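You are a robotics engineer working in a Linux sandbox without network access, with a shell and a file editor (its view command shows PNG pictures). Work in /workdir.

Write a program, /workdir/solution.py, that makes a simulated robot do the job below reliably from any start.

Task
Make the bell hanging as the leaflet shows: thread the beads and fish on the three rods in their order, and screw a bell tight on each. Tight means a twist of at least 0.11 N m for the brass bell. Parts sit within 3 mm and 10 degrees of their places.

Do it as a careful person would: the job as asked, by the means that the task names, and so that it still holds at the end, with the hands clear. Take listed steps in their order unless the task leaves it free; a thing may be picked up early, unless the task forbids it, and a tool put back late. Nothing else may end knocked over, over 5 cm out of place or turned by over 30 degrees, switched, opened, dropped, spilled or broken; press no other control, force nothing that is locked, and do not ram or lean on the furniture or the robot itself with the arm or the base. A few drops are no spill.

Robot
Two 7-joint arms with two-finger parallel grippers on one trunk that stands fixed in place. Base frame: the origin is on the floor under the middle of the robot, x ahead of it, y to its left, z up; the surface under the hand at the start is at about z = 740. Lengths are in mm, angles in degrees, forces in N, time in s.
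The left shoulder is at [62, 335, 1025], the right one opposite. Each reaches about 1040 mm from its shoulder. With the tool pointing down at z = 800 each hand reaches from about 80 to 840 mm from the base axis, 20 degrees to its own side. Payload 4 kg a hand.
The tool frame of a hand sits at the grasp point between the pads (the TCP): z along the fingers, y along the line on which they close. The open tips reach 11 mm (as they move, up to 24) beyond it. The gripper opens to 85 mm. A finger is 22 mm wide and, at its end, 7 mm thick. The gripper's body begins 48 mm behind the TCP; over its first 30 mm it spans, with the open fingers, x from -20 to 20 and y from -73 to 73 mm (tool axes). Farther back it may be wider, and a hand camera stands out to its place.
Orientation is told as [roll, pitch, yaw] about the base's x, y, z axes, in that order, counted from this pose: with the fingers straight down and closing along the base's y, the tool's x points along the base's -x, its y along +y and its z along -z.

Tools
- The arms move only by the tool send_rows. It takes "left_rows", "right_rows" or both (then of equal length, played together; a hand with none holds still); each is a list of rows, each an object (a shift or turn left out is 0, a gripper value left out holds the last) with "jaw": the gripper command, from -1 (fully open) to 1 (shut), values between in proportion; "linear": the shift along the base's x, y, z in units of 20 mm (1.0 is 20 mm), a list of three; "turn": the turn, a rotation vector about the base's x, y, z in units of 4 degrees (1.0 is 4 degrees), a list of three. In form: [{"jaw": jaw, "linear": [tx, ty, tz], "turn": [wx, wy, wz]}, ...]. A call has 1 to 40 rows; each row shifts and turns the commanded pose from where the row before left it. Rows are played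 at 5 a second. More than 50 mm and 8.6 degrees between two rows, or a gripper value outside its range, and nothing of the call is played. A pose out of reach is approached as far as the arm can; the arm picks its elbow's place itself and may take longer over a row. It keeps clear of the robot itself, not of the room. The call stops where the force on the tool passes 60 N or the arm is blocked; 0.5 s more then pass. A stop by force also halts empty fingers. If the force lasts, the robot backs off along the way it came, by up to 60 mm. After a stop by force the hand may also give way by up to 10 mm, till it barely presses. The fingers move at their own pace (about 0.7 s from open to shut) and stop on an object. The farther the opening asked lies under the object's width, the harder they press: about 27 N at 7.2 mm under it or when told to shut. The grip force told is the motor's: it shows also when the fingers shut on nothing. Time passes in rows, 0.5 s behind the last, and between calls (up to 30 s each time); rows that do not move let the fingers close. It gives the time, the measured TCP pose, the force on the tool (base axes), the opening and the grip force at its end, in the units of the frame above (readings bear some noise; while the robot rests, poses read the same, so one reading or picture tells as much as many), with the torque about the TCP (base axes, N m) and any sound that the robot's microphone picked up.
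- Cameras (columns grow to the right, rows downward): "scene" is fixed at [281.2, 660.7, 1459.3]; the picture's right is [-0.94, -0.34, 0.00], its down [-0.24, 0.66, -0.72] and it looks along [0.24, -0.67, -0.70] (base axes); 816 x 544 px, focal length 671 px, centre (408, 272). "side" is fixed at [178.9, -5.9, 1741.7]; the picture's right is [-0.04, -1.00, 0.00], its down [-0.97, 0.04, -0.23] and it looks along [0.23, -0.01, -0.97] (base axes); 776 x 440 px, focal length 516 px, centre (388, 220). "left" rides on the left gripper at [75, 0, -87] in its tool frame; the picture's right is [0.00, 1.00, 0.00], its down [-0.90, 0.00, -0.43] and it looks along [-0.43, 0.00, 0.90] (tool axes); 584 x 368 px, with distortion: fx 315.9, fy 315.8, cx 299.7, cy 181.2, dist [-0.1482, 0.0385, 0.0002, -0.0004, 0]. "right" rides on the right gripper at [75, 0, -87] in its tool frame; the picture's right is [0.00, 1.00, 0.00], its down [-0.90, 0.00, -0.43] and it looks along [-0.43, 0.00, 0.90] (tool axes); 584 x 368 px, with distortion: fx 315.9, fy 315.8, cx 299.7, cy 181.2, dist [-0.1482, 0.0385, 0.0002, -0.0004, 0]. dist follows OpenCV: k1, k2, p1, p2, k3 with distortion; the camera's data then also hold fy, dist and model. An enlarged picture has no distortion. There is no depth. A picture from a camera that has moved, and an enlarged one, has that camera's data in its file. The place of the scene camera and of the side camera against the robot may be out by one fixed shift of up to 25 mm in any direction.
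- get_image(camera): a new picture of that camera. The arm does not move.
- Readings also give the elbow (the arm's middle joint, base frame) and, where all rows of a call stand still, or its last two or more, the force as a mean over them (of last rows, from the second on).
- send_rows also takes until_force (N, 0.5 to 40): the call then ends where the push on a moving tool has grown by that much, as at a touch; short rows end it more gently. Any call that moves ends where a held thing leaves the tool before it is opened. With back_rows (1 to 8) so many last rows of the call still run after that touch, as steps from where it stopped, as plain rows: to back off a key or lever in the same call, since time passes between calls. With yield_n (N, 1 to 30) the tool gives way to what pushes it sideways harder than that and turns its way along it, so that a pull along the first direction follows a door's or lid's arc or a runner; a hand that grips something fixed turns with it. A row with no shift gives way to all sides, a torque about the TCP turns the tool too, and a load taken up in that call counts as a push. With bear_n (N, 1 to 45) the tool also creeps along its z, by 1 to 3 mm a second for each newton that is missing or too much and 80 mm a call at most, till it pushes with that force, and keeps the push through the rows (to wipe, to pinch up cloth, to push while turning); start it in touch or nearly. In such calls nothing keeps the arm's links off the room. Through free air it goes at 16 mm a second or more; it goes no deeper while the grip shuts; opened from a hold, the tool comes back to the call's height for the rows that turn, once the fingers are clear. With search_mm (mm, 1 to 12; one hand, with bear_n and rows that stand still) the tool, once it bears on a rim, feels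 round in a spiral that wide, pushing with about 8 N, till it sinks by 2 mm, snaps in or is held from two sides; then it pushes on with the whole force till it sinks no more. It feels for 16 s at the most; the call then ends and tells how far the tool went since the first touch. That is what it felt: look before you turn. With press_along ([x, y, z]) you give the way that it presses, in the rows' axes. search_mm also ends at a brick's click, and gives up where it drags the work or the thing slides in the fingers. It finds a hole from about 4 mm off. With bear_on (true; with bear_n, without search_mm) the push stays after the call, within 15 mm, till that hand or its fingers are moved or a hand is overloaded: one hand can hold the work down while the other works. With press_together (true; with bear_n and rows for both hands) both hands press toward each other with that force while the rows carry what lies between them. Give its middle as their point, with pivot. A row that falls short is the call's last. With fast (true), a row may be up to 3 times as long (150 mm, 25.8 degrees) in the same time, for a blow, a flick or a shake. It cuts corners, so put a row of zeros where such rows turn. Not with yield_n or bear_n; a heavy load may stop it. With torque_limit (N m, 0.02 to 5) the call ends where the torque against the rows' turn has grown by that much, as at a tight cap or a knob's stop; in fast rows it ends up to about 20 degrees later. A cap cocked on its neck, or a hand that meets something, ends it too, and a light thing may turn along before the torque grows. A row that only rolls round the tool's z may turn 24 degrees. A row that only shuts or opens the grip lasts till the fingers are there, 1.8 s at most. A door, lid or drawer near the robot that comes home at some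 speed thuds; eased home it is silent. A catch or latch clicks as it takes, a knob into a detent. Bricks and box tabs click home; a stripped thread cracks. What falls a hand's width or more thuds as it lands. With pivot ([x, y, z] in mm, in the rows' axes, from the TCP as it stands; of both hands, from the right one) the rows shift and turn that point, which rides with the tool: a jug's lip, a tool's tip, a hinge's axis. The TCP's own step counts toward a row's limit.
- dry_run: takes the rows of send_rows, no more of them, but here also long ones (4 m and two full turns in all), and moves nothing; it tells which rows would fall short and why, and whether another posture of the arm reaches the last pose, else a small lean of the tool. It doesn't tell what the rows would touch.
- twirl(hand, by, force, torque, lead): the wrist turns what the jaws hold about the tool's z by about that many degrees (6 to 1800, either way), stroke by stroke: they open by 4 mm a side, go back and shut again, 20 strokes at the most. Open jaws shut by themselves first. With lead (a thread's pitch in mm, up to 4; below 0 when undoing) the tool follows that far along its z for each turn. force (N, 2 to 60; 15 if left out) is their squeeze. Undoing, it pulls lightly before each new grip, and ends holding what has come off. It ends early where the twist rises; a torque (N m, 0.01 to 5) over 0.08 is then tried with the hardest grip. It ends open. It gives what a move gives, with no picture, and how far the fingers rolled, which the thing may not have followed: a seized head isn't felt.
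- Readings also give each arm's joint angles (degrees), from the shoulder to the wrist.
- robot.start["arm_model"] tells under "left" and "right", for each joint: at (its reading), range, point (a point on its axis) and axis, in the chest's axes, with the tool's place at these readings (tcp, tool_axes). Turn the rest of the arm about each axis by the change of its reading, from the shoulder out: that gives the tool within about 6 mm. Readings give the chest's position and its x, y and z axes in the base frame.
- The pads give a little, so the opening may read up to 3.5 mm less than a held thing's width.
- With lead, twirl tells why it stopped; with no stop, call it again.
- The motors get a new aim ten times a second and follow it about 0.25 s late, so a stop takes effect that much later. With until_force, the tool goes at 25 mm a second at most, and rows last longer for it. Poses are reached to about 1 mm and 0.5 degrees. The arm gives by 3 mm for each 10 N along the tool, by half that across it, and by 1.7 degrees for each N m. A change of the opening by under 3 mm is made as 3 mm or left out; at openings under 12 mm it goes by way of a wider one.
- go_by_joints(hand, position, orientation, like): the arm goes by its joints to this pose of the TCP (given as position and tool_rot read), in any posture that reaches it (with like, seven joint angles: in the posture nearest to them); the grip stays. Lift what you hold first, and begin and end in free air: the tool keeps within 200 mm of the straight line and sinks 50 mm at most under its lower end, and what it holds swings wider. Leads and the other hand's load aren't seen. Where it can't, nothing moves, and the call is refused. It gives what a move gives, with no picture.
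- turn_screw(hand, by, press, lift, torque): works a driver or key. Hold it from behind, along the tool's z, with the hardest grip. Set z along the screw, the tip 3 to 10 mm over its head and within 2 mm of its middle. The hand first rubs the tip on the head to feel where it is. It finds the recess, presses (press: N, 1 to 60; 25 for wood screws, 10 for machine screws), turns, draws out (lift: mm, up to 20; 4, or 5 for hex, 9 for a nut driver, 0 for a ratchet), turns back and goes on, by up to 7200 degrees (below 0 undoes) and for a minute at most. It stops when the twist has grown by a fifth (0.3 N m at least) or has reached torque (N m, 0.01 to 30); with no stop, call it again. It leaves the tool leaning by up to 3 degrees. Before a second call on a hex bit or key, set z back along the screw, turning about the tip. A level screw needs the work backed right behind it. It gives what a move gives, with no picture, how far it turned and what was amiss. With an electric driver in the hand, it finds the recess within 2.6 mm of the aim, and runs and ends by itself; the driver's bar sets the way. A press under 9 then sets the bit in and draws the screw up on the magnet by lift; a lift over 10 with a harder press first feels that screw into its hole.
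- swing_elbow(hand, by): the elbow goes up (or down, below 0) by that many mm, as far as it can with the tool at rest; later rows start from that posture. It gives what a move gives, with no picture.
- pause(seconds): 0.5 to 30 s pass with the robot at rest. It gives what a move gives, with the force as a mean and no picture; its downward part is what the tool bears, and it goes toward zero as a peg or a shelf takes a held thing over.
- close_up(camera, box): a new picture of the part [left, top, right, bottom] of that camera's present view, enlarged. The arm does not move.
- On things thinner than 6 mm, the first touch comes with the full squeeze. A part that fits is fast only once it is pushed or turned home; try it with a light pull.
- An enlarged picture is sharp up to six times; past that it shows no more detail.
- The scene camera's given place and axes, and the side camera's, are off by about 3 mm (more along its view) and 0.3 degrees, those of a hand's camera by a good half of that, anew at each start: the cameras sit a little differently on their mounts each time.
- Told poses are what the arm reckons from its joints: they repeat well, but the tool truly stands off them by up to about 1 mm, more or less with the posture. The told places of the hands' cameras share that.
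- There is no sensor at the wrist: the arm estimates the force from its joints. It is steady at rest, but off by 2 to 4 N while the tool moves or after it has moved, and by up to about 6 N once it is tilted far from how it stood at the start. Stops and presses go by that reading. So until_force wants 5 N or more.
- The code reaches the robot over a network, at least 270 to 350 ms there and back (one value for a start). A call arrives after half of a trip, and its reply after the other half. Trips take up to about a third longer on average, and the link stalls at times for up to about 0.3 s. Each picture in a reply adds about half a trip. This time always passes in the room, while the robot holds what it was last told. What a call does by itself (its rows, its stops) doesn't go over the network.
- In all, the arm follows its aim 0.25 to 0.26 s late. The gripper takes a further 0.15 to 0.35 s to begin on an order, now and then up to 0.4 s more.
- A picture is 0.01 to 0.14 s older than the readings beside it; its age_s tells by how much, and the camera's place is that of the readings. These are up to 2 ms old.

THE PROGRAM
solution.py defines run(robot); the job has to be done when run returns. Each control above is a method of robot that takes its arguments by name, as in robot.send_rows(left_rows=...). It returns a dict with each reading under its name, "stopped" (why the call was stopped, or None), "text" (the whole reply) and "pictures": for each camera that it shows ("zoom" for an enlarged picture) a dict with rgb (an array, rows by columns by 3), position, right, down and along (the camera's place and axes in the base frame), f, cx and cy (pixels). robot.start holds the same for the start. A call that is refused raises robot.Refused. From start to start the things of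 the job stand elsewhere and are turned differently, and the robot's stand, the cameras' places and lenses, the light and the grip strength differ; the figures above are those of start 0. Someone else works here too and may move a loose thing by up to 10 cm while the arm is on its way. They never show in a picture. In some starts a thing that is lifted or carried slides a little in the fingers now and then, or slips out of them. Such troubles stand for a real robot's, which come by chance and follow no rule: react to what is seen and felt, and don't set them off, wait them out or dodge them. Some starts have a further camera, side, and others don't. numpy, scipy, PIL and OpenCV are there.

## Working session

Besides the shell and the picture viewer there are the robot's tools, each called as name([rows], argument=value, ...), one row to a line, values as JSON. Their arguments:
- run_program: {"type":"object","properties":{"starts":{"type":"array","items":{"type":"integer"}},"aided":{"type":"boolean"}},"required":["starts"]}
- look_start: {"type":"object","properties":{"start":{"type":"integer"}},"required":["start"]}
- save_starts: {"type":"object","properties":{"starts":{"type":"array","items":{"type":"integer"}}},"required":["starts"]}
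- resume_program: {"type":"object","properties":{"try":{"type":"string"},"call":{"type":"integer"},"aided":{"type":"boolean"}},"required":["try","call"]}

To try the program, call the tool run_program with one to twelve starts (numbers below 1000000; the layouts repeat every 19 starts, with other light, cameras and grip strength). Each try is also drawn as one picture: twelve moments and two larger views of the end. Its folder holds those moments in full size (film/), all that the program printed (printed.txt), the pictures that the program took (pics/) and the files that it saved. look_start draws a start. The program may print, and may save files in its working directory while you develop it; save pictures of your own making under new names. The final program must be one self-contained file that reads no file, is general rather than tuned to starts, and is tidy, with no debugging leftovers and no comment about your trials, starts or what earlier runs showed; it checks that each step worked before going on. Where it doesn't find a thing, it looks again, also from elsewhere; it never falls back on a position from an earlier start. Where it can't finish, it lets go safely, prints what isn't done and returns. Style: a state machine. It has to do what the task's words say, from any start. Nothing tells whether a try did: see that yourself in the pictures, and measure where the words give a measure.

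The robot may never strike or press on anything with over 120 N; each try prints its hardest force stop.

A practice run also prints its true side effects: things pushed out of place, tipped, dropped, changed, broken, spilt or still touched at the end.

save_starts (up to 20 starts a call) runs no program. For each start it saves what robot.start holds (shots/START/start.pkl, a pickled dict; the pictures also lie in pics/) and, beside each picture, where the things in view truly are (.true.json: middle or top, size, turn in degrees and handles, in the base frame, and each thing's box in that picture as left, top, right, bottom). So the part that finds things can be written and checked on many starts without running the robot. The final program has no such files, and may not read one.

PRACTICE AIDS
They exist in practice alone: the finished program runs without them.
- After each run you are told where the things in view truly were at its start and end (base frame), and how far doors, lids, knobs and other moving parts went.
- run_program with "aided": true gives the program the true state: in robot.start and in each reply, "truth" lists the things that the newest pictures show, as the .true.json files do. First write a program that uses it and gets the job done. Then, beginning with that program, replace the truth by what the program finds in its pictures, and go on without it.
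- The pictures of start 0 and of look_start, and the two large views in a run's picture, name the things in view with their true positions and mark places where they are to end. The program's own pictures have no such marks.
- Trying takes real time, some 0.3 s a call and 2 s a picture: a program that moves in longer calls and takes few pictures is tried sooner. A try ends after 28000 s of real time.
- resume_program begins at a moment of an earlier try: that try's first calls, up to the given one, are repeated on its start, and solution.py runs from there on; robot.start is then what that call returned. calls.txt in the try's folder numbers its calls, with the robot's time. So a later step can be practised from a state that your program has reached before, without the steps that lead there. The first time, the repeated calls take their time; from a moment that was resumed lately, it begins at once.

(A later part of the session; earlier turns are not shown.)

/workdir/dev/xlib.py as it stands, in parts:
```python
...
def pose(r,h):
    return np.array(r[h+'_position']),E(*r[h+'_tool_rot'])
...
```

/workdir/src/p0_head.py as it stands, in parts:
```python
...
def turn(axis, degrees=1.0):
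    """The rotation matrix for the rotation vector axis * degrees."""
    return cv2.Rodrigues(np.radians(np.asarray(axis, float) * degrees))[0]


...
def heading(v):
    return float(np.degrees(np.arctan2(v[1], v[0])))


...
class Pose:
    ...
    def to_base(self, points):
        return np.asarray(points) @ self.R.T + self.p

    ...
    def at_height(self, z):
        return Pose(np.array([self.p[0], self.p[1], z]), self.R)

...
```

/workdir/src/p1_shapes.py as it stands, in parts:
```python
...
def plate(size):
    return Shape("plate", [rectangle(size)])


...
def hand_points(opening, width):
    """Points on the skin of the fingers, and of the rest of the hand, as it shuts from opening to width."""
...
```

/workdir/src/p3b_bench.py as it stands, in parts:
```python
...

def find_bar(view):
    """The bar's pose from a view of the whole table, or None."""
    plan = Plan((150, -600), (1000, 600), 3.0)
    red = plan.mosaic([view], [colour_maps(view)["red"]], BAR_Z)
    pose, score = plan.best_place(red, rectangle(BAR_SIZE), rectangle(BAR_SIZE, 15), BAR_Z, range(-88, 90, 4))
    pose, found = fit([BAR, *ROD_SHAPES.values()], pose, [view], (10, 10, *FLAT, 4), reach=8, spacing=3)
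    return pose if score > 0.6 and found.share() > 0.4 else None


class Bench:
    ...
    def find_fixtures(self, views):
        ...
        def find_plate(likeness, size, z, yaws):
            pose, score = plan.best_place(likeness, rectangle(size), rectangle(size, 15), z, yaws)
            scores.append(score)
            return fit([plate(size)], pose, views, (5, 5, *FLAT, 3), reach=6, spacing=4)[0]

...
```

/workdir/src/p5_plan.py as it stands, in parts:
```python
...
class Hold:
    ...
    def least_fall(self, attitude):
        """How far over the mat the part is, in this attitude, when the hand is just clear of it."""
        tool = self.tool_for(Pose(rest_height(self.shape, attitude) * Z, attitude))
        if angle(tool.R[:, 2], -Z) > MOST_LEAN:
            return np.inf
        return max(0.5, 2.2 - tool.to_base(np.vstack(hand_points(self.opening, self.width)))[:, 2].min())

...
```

```bash
cd /workdir && cat dev/lab.py dev/data.py dev/truth.py; cat /tmp/t6.py; cat dev/g1.py; cat dev/e6.py
```

```text
import sys,glob,time; sys.path.insert(0,'/workdir/dev')
from data import *
for f in sorted(glob.glob('/workdir/src/p*.py')): exec(compile(open(f).read(),f,'exec'))
np.set_printoptions(precision=2,suppress=True,linewidth=200)
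RUNS=sorted(glob.glob('/workdir/runs/01[01]_*'))
NOERR=Pose(np.zeros(3))
def mk(d,err=NOERR): return View(d,Pose(d['tool_p'],d['tool_R']),d['gap'],err)
def bar_of(L):
    T=L[0]['truth']; b=[t for t in T if t['name'] in('hanging bar','bar holder')]
    if b: B=np.array(b[0]['centre'])
    else: B=np.array([t for t in T if t['name']=='bell peg strip'][0]['centre'])+[35,290,0]
    B[2]=777; return B
def draw(view,items,k=1):
    im=cv2.resize((view.rgb*255).astype('u1'),None,fx=k,fy=k,interpolation=cv2.INTER_CUBIC)
    for it in items:
        sh,po=it[:2]
        l=outline(sh,po,view,max(1,4/view.scale(po.p)/k))
        for u,o,s in zip(l.uv,l.outer,view.shows(l.uv)):
            if np.abs(u).max()<3000: cv2.circle(im,tuple(np.round((u+.5)*k-.5).astype(int).tolist()),0 if k==1 else 1,((0,255,255) if o else (255,0,255)) if s else (90,90,255),-1)
        if len(it)>2: cv2.putText(im,it[2],tuple((np.clip(view.project(po.p),-999,1999)*k+[8,-12]).astype(int).tolist()),0,.45,(255,255,255),1)
    return im
def true_pose(t):
    c=np.array(t['centre']); n=t['name'].split()[-1]
    if n=='fish':
        R=turn(Z,t['yaw']); return FISH,Pose(c-5.75*R[:,0],R)
    return {'bead':BEAD,'bell':BELL}[n],Pose(c)
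import pickle
CAL=pickle.load(open('/workdir/dev/cal.pkl','rb'))
def mkc(r,d): return mk(d,Pose(*CAL[r,d['side']]))
def pairs(r,L):
    for i,d in enumerate(L):
        if d['tag']=='v1' and i+1<len(L) and L[i+1]['tag']=='v2': yield d['thing'],L[i-1],d,L[i+1]
def kind_of(t):
    n=t['name'].split(); return 'bell' if n[-1]=='bell' else n[0]+' '+n[-1]
def bench_of(r,L):
    b=Bench(Pose(bar_of(L))); ok=b.find_fixtures([mkc(r,d) for d in L if d['tag'] in('survey','leaf')]); assert ok; return b
def centre_of(p): return p.pose.to_base([5.75,0,0]) if p.shape is FISH else p.pose.p
def all_truth(r):
    from truth import layout
    return [t for t in layout(int(r.split('start')[-1])) if t['name'].split()[-1] in('bead','fish','bell')]
import pickle,cv2,numpy as np
def load(run):
    L=pickle.load(open(run+'/log.pkl','rb'))
    for d in L:
        if 'rgb' in d: d['rgb']=cv2.imdecode(np.frombuffer(d['rgb'],np.uint8),1)
    return L
def sheet(ims,out,cols=3,scale=1.0):
    ims=[cv2.resize(np.ascontiguousarray(i),None,fx=scale,fy=scale,interpolation=cv2.INTER_AREA if scale<1 else cv2.INTER_CUBIC) for i in ims]
    h=max(i.shape[0] for i in ims);w=max(i.shape[1] for i in ims)
    M=np.zeros(((len(ims)+cols-1)//cols*h,cols*w,3),np.uint8)
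    for k,i in enumerate(ims): M[k//cols*h:k//cols*h+i.shape[0],k%cols*w:k%cols*w+i.shape[1]]=i
    cv2.imwrite(out,M[...,::-1])
import json,glob,numpy as np
def layout(s):
    T={}
    for f in sorted(glob.glob(f'/workdir/shots/{s%19}/pics/*.true.json')):
        d=json.load(open(f))
        d=d if isinstance(d,list) else d.get('things',d)
        for t in d: T[(t['name'],tuple(t['centre']))]=t
    return sorted(T.values(),key=lambda t:t['name'])
if __name__=='__main__':
    for s in range(19):
        L=layout(s); print('--',s, 'side' if glob.glob(f'/workdir/shots/{s}/pics/*side.png') else '')
        o=[]
        for t in L:
            n=t['name'].split(); n=n[0][:3]+n[-1][:2]
            c=t['centre']; o.append(f"{n}({c[0]:.0f},{c[1]:.0f},{c[2]:.0f}"+(f",y{t['yaw']:.0f}" if 'fish' in t['name'] or t['tilt']>3 else '')+(f",T{t['tilt']}" if t['tilt']>1 else '')+')')
        print(' '.join(o))
exec(open('/workdir/dev/lab.py').read())
from multiprocessing import Pool
cv2.setNumThreads(1)
class FakeRobot:
    def __init__(s,k): s.start=pickle.load(open(f'/workdir/shots/{k}/start.pkl','rb'))
def one(r):
    k=int(r.split('start')[-1])%19
    L=load(r); b=bench_of(r,L); b.update([mkc(r,d) for d in L if d['tag']=='survey'])
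    rb=FakeRobot(k); arms=[Arm(rb,s) for s in('left','right')]
    for a in arms: a.pose=Pose(np.array([360,480.*a.sign,1080]),tool_turn(90*a.sign))
    P=Planner(b,arms); o=f'layout {k}:'; tt=0
    for p in b.loose:
        rod='middle' if p.kind in('orange fish','blue fish','white bead') else 'left'
        b.stacks[rod]=[Part('red bead',b.bar@Pose(np.array([0,RODS[rod][0],8.5])))]
        t0=time.time(); g=P.grip(p,rod,arms[0],[]); tt=max(tt,time.time()-t0)
        if g is None: o+=f'\n   NONE {p.kind} {p.pose.p} {p.tilt():.0f}'
        elif g.cost>5:
            o+=f'\n   {p.kind} {p.pose.p.round()} t{p.tilt():.0f}: {g.arm.side} cost {g.cost:.1f} lean {angle(g.tool.R[:,2],-Z):.0f} slant {g.hold.slant():.0f} held {g.hold.held.p.round()} w {g.hold.width:.0f} op {g.hold.opening-g.hold.width:.0f}'
            if g.cost>8:
                T=Terrain(b,p); t0=time.time(); sd=P.setting_down(g.arm,g.hold,T); o+=f' -> {None if sd is None else (sd.p.round(),round(sd.R[2,2]))} {time.time()-t0:.1f}s'
                if sd is not None and sd.R[2,2]<.5:
                    old=p.pose; p.pose=sd.at_height(748+rest_height(p.shape,sd.R)); g=P.grip(p,rod,g.arm,[]); p.pose=old
                    o+=f'\n        then {g.arm.side} cost {g.cost:.1f} lean {angle(g.tool.R[:,2],-Z):.0f} slant {g.hold.slant():.0f} held {g.hold.held.p.round()} w {g.hold.width:.0f}' if g else ' then NONE'
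        b.stacks[rod]=[]
    return o+f'\n   max {tt:.1f}s'
with Pool(2) as P:
    for o in P.imap(one,RUNS): print(o)
import pickle
def camera_pose(p): return Pose(np.array(p['position'],float),np.array([p['right'],p['down'],p['along']],float).T)
LOG=[]
class View:
    def __init__(s,pic,tool,gap,err):
        s.d=dict(pic); s.d['rgb']=cv2.imencode('.png',pic['rgb'])[1].tobytes(); s.d.update(tool_p=tool.p,tool_R=tool.R,gap=gap); LOG.append(s.d)
def run(robot):
    try: go(robot)
    finally: pickle.dump(LOG,open('log.pkl','wb'))
def go(robot):
    np.set_printoptions(precision=0,suppress=True,linewidth=200)
    A={s:Arm(robot,s) for s in('left','right')}; S={'left':1,'right':-1}
    T=robot.start['truth']; LOG.append({'tag':'truth','truth':T})
    def snap(a,tag,*k,**kw):
        a.picture(*k).d.update(tag=tag,side=a.side,q=a.q,**kw)
    def fly(a,pose,top=1000):
        q=a.joints.solve(pose)
        if q is None: return False
        way=[]; cur=a.aim
        z=max(top,cur.p[2],pose.p[2]) if np.linalg.norm((cur.p-pose.p)[:2])>120 else max(cur.p[2],pose.p[2])
        way+=between(cur,cur.at_height(z),40); way+=between(cur.at_height(z),pose.at_height(z),40,a.yaw_change(cur,a.q,pose,q)); way+=between(pose.at_height(z),pose,30)
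        st=a.play(way)
        if st: print('fly',a.side,pose.p,st,a.q,q)
        return not st
    def park(a): fly(a,Pose(np.array([360,480.*S[a.side],1080]),tool_turn(90*S[a.side])))
    for s,a in A.items():
        a.go_by_joints(Pose(np.array([400,280.*S[s],1100]),tool_turn(45*S[s])))
    bar=[t for t in T if t['name'] in('hanging bar','bar holder')]
    if bar: B=np.array(bar[0]['centre'])
    else:
        st=[t for t in T if t['name']=='bell peg strip'][0]; B=np.array(st['centre'])+[35,290,0]
    B[2]=777
    for a in A.values(): park(a)
    for s,a in A.items():
        fly(a,Pose(np.array([380,40.*S[s],1110]),tool_turn(0,5))); snap(a,'over')
        fly(a,Pose(np.array([B[0]-30,B[1],1050]),tool_turn(0,28))); snap(a,'leaf')
        park(a)
    for s,a in A.items():
        for dy in (100,300):
            for dx in ((-150,60) if dy==100 else (60,-150)):
                P=np.array([B[0]+dx,B[1]+dy*S[s],750.])
                for yaw,pitch in ((0,-8),(0,5),(30*S[s],-8),(180,-8),(0,20),(30*S[s],5),(-30*S[s],15),(0,35)):
                    if fly(a,a.pose_to_see(P,350,tool_turn(yaw,pitch),(0,-11))): snap(a,'survey',P,150); break
                else: print('no survey',P)
        for yaw,d in ((10,330),(100,260),(190,330),(280,260),(10,220)):
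            for pitch in (0,-15,15,-30,30):
                if fly(a,a.pose_to_see(B+[0,0,20],d+30,tool_turn(yaw*S[s],pitch),(0,-8))): snap(a,'bar',B+[0,0,20],105); break
            else: print('no bar',s,yaw)
        rng=np.random.default_rng(int(B[0]+B[1]))
        for t in T:
            if t['name'].split()[-1] not in('bead','fish','bell') or (t['centre'][1]-B[1])*S[s]<0: continue
            P=np.array(t['centre'])
            for k in range(8):
                yaw=rng.uniform(0,360) if P[0]<B[0]+50 else rng.uniform(-40,40)
                R=tool_turn(yaw); v2=Pose(P+[0,0,95 if abs(P[0]-B[0])>110 else 130],R); v1=a.pose_to_see(P,260,R,(14,-16))
                if a.joints.solve(v1) is None or a.joints.solve(v2) is None: continue
                if not fly(a,v1): continue
                snap(a,'near',P,115,thing=t); snap(a,'v1',P,42,thing=t)
                if abs(P[0]-B[0])<110: v2=v2.at_height(935)
                if fly(a,v2): snap(a,'v2',P,42,thing=t)
                break
            else: print('no look',t['name'],P)
        park(a)
def run(robot):
    x=X(robot)
    try: go(x,robot)
    finally: x.save()
def go(x,robot):
    h='right'
    home(x,'left',[400,330,1050],180); home(x,'right',[400,-230,1000],-90)
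    a=Arm(x,h)
    def truth():
        r=robot.get_image(camera='side'); print([(t['name'][:8],t['centre'],t['yaw'],t['tilt']) for t in r['truth'] if abs(t['centre'][0]-500)<30 and abs(t['centre'][1])<120])
    def pick(P,yaw,op,tipz,w,tag):
        x.gap(h,op)
        a.go([P[0],P[1],960],EY(yaw),quiet=True); z=748+tipz+tip(w)
        a.fine([P[0],P[1],z],EY(yaw)); x.gap(h,0); q=a.now()[0]
        a.go([P[0],P[1],960],quiet=True)
        return z-748,q
    def tol(rod,off,yaw,errs,tag,once=False):
        for e in errs:
            p=rod+[e[0],e[1],off+3]
            a.go(p+[0,0,15],EY(yaw),quiet=True); a.go(p,quiet=True)
            for i in range(2):
                d=p-a.now()[0]
                if np.abs(d).max()<.3: break
                a.go(a.p+.5*d,quiet=True)
            q=a.now()[0]; F0=np.array(x.r[h+'_ft_force'])
            a.go(a.p-[0,0,14],step=1.5,until_force=8,quiet=True)
            dep=rod[2]+off-a.now()[0][2]
            print('T',tag,e,'at',(q-p+[e[0],e[1],0])[:2],'depth %.1f'%dep,'end',(a.now()[0]-rod)[:2],'dF',np.array(x.r[h+'_ft_force'])-F0,(x.r['stopped'] or '')[:30],x.r['text'][-60:] if 'heard' in x.r['text'] else '')
            x.zoom(h,a.now()[0]-[0,0,20],40,tag)
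            if once and dep>2.5: break
            a.go(a.p+[0,0,25],step=5,quiet=True)
        truth()
    rod=np.array([500,-80,848.])
    off,q=pick([353,-147,756.5],-180,36,1.5,20.6,'red'); a.go([rod[0],rod[1],940],EY(-180),quiet=True)
    tol(rod,off,-180,[(1,0),(-1,0),(2,0),(-2,0),(3,0),(-3,0),(0,1),(0,-1),(0,2),(0,-2),(0,3),(0,-3),(0,0)],'bead',)
    tol(rod,off,-180,[(0,0)],'bead',True); x.gap(h,36); a.go(a.p+[0,0,90])
    off,q=pick([401,-147,768],-90,48,18,33,'bell'); a.go([rod[0],rod[1],960],EY(-90),quiet=True)
    tol(rod,off,-90,[(4,0),(-4,0),(3,0),(-3,0),(2.5,0),(-2.5,0),(2,0),(-2,0),(1.5,0),(-1.5,0),(1,0),(0,0)],'bell',True)
    x.gap(h,48); a.go(a.p+[0,0,70]); truth()
```

View /workdir/start0/pics/000_scene.png

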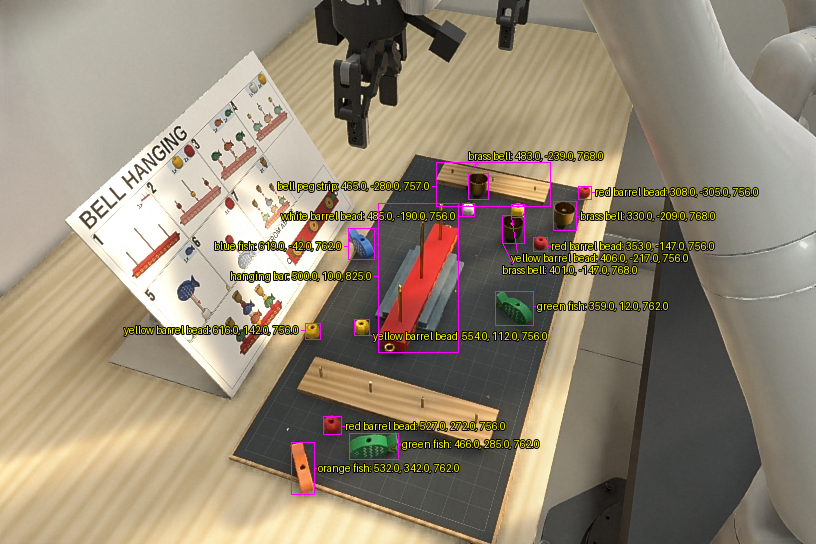

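```bash
cd /workdir && python - <<'E'
import re
s=open('src/p5_plan.py').read()
s=s.replace("return max(0.5, 2.2 - tool.to_base(np.vstack(hand_points(self.opening, self.width)))[:, 2].min())",
"fingers, body = (tool.to_base(points)[:, 2].min() for points in hand_points(self.opening, self.width))\n        return max(0.5, 2.2 - fingers, 3.2 - body)")
open('src/p5_plan.py','w').write(s)
s=open('src/p3b_bench.py').read()
s=s.replace("return fit([plate(size)], pose, views, (5, 5, *FLAT, 3), reach=6, spacing=4)[0]",
"pose = fit([plate(size)], pose, views, (5, 5, *FLAT, 3), reach=6, spacing=4)[0]\n            return levelled(pose, z)")
s=s.replace('''def find_bar(view):''','''def levelled(pose, z):
    return Pose(pose.p, turn(Z, heading(pose.R[:, 0]))).at_height(z)


def find_bar(view):''')
open('src/p3b_bench.py','w').write(s)
E
time python /tmp/t6.py
```

```text
layout 3:
   blue fish [321. 191. 773.] t0: left cost 5.3 lean 0 slant 0 held [-2.  0. 32.] w 14 op 11
   orange fish [320. 379. 746.] t103: left cost 27.3 lean 9 slant 70 held [-3.  5. 21.] w 56 op 11 -> (array([347., 112., 756.]), 0) 0.3s
        then left cost 16.9 lean 40 slant 50 held [ 6.  5. 19.] w 56
   bell [ 424. -229.  764.] t72: left cost 6.5 lean 43 slant 30 held [ 4.  0. 22.] w 33 op 11
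   max 2.1s
layout 8:
   blue fish [293. 290. 761.] t15: left cost 5.6 lean 17 slant 30 held [ 2.  0. 22.] w 14 op 11
   bell [ 474. -343.  757.] t90: right cost 16.2 lean 40 slant 50 held [ 7. -0. 23.] w 33 op 11 -> (array([367., 113., 768.]), 1) 0.1s
   max 2.4s
layout 10:
   orange fish [319. 114. 747.] t90: left cost 19.0 lean 40 slant 50 held [ 3. -5. 21.] w 56 op 7 -> (array([431., 119., 763.]), 1) 0.3s
   bell [561. -79. 766.] t72: left cost 8.6 lean 43 slant 30 held [-2. -0. 28.] w 33 op 11 -> (array([431., 119., 768.]), 1) 0.2s
   max 3.6s
layout 11:
   bell [ 501. -282.  765.] t65: right cost 5.3 lean 36 slant 30 held [-4.  0. 22.] w 33 op 11
   bell [ 402. -293.  763.] t71: left cost 8.5 lean 41 slant 30 held [ 4. -0. 22.] w 33 op 11 -> (array([445., -55., 768.]), 1) 0.2s
   max 2.3s
layout 12:
   green fish [224. -83. 750.] t94: left cost 23.7 lean 4 slant 90 held [-0.  0. 19.] w 29 op 11 -> (array([331.,  49., 757.]), 0) 0.1s
        then left cost 22.5 lean 0 slant 90 held [-0.  0. 19.] w 29
   max 3.2s
layout 1:
   max 10.1s
layout 16:
   red bead [568. 374. 751.] t89: left cost 16.1 lean 51 slant 40 held [-3.  0. 23.] w 21 op 11 -> (array([ 510., -182.,  761.]), 1) 0.1s
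   max 1.8s
layout 17:
   bell [ 530. -315.  754.] t65: right cost 5.5 lean 35 slant 30 held [ 4. -0. 22.] w 33 op 11
   bell [ 296. -264.  763.] t73: left cost 24.1 lean 13 slant 60 held [-8.  0. 19.] w 33 op 11 -> (array([333., -18., 766.]), 0) 0.1s
        then left cost 14.2 lean 40 slant 50 held [-7. -0. 20.] w 33
   max 7.9s
layout 18:
   max 1.6s
layout 2:
   bell [611.  87. 756.] t65: left cost 15.8 lean 15 slant 50 held [ 4. -0. 20.] w 33 op 11 -> (array([ 510., -133.,  768.]), 1) 0.1s
   max 3.4s
layout 4:
   green fish [468. 319. 748.] t88: left cost 16.8 lean 38 slant 50 held [ 6.  5. 19.] w 56 op 11 -> (array([354., -99., 764.]), 1) 0.2s
   max 2.3s
layout 5:
   max 3.4s
real	2m51.747s
user	5m16.565s
sys	0m0.856s
```

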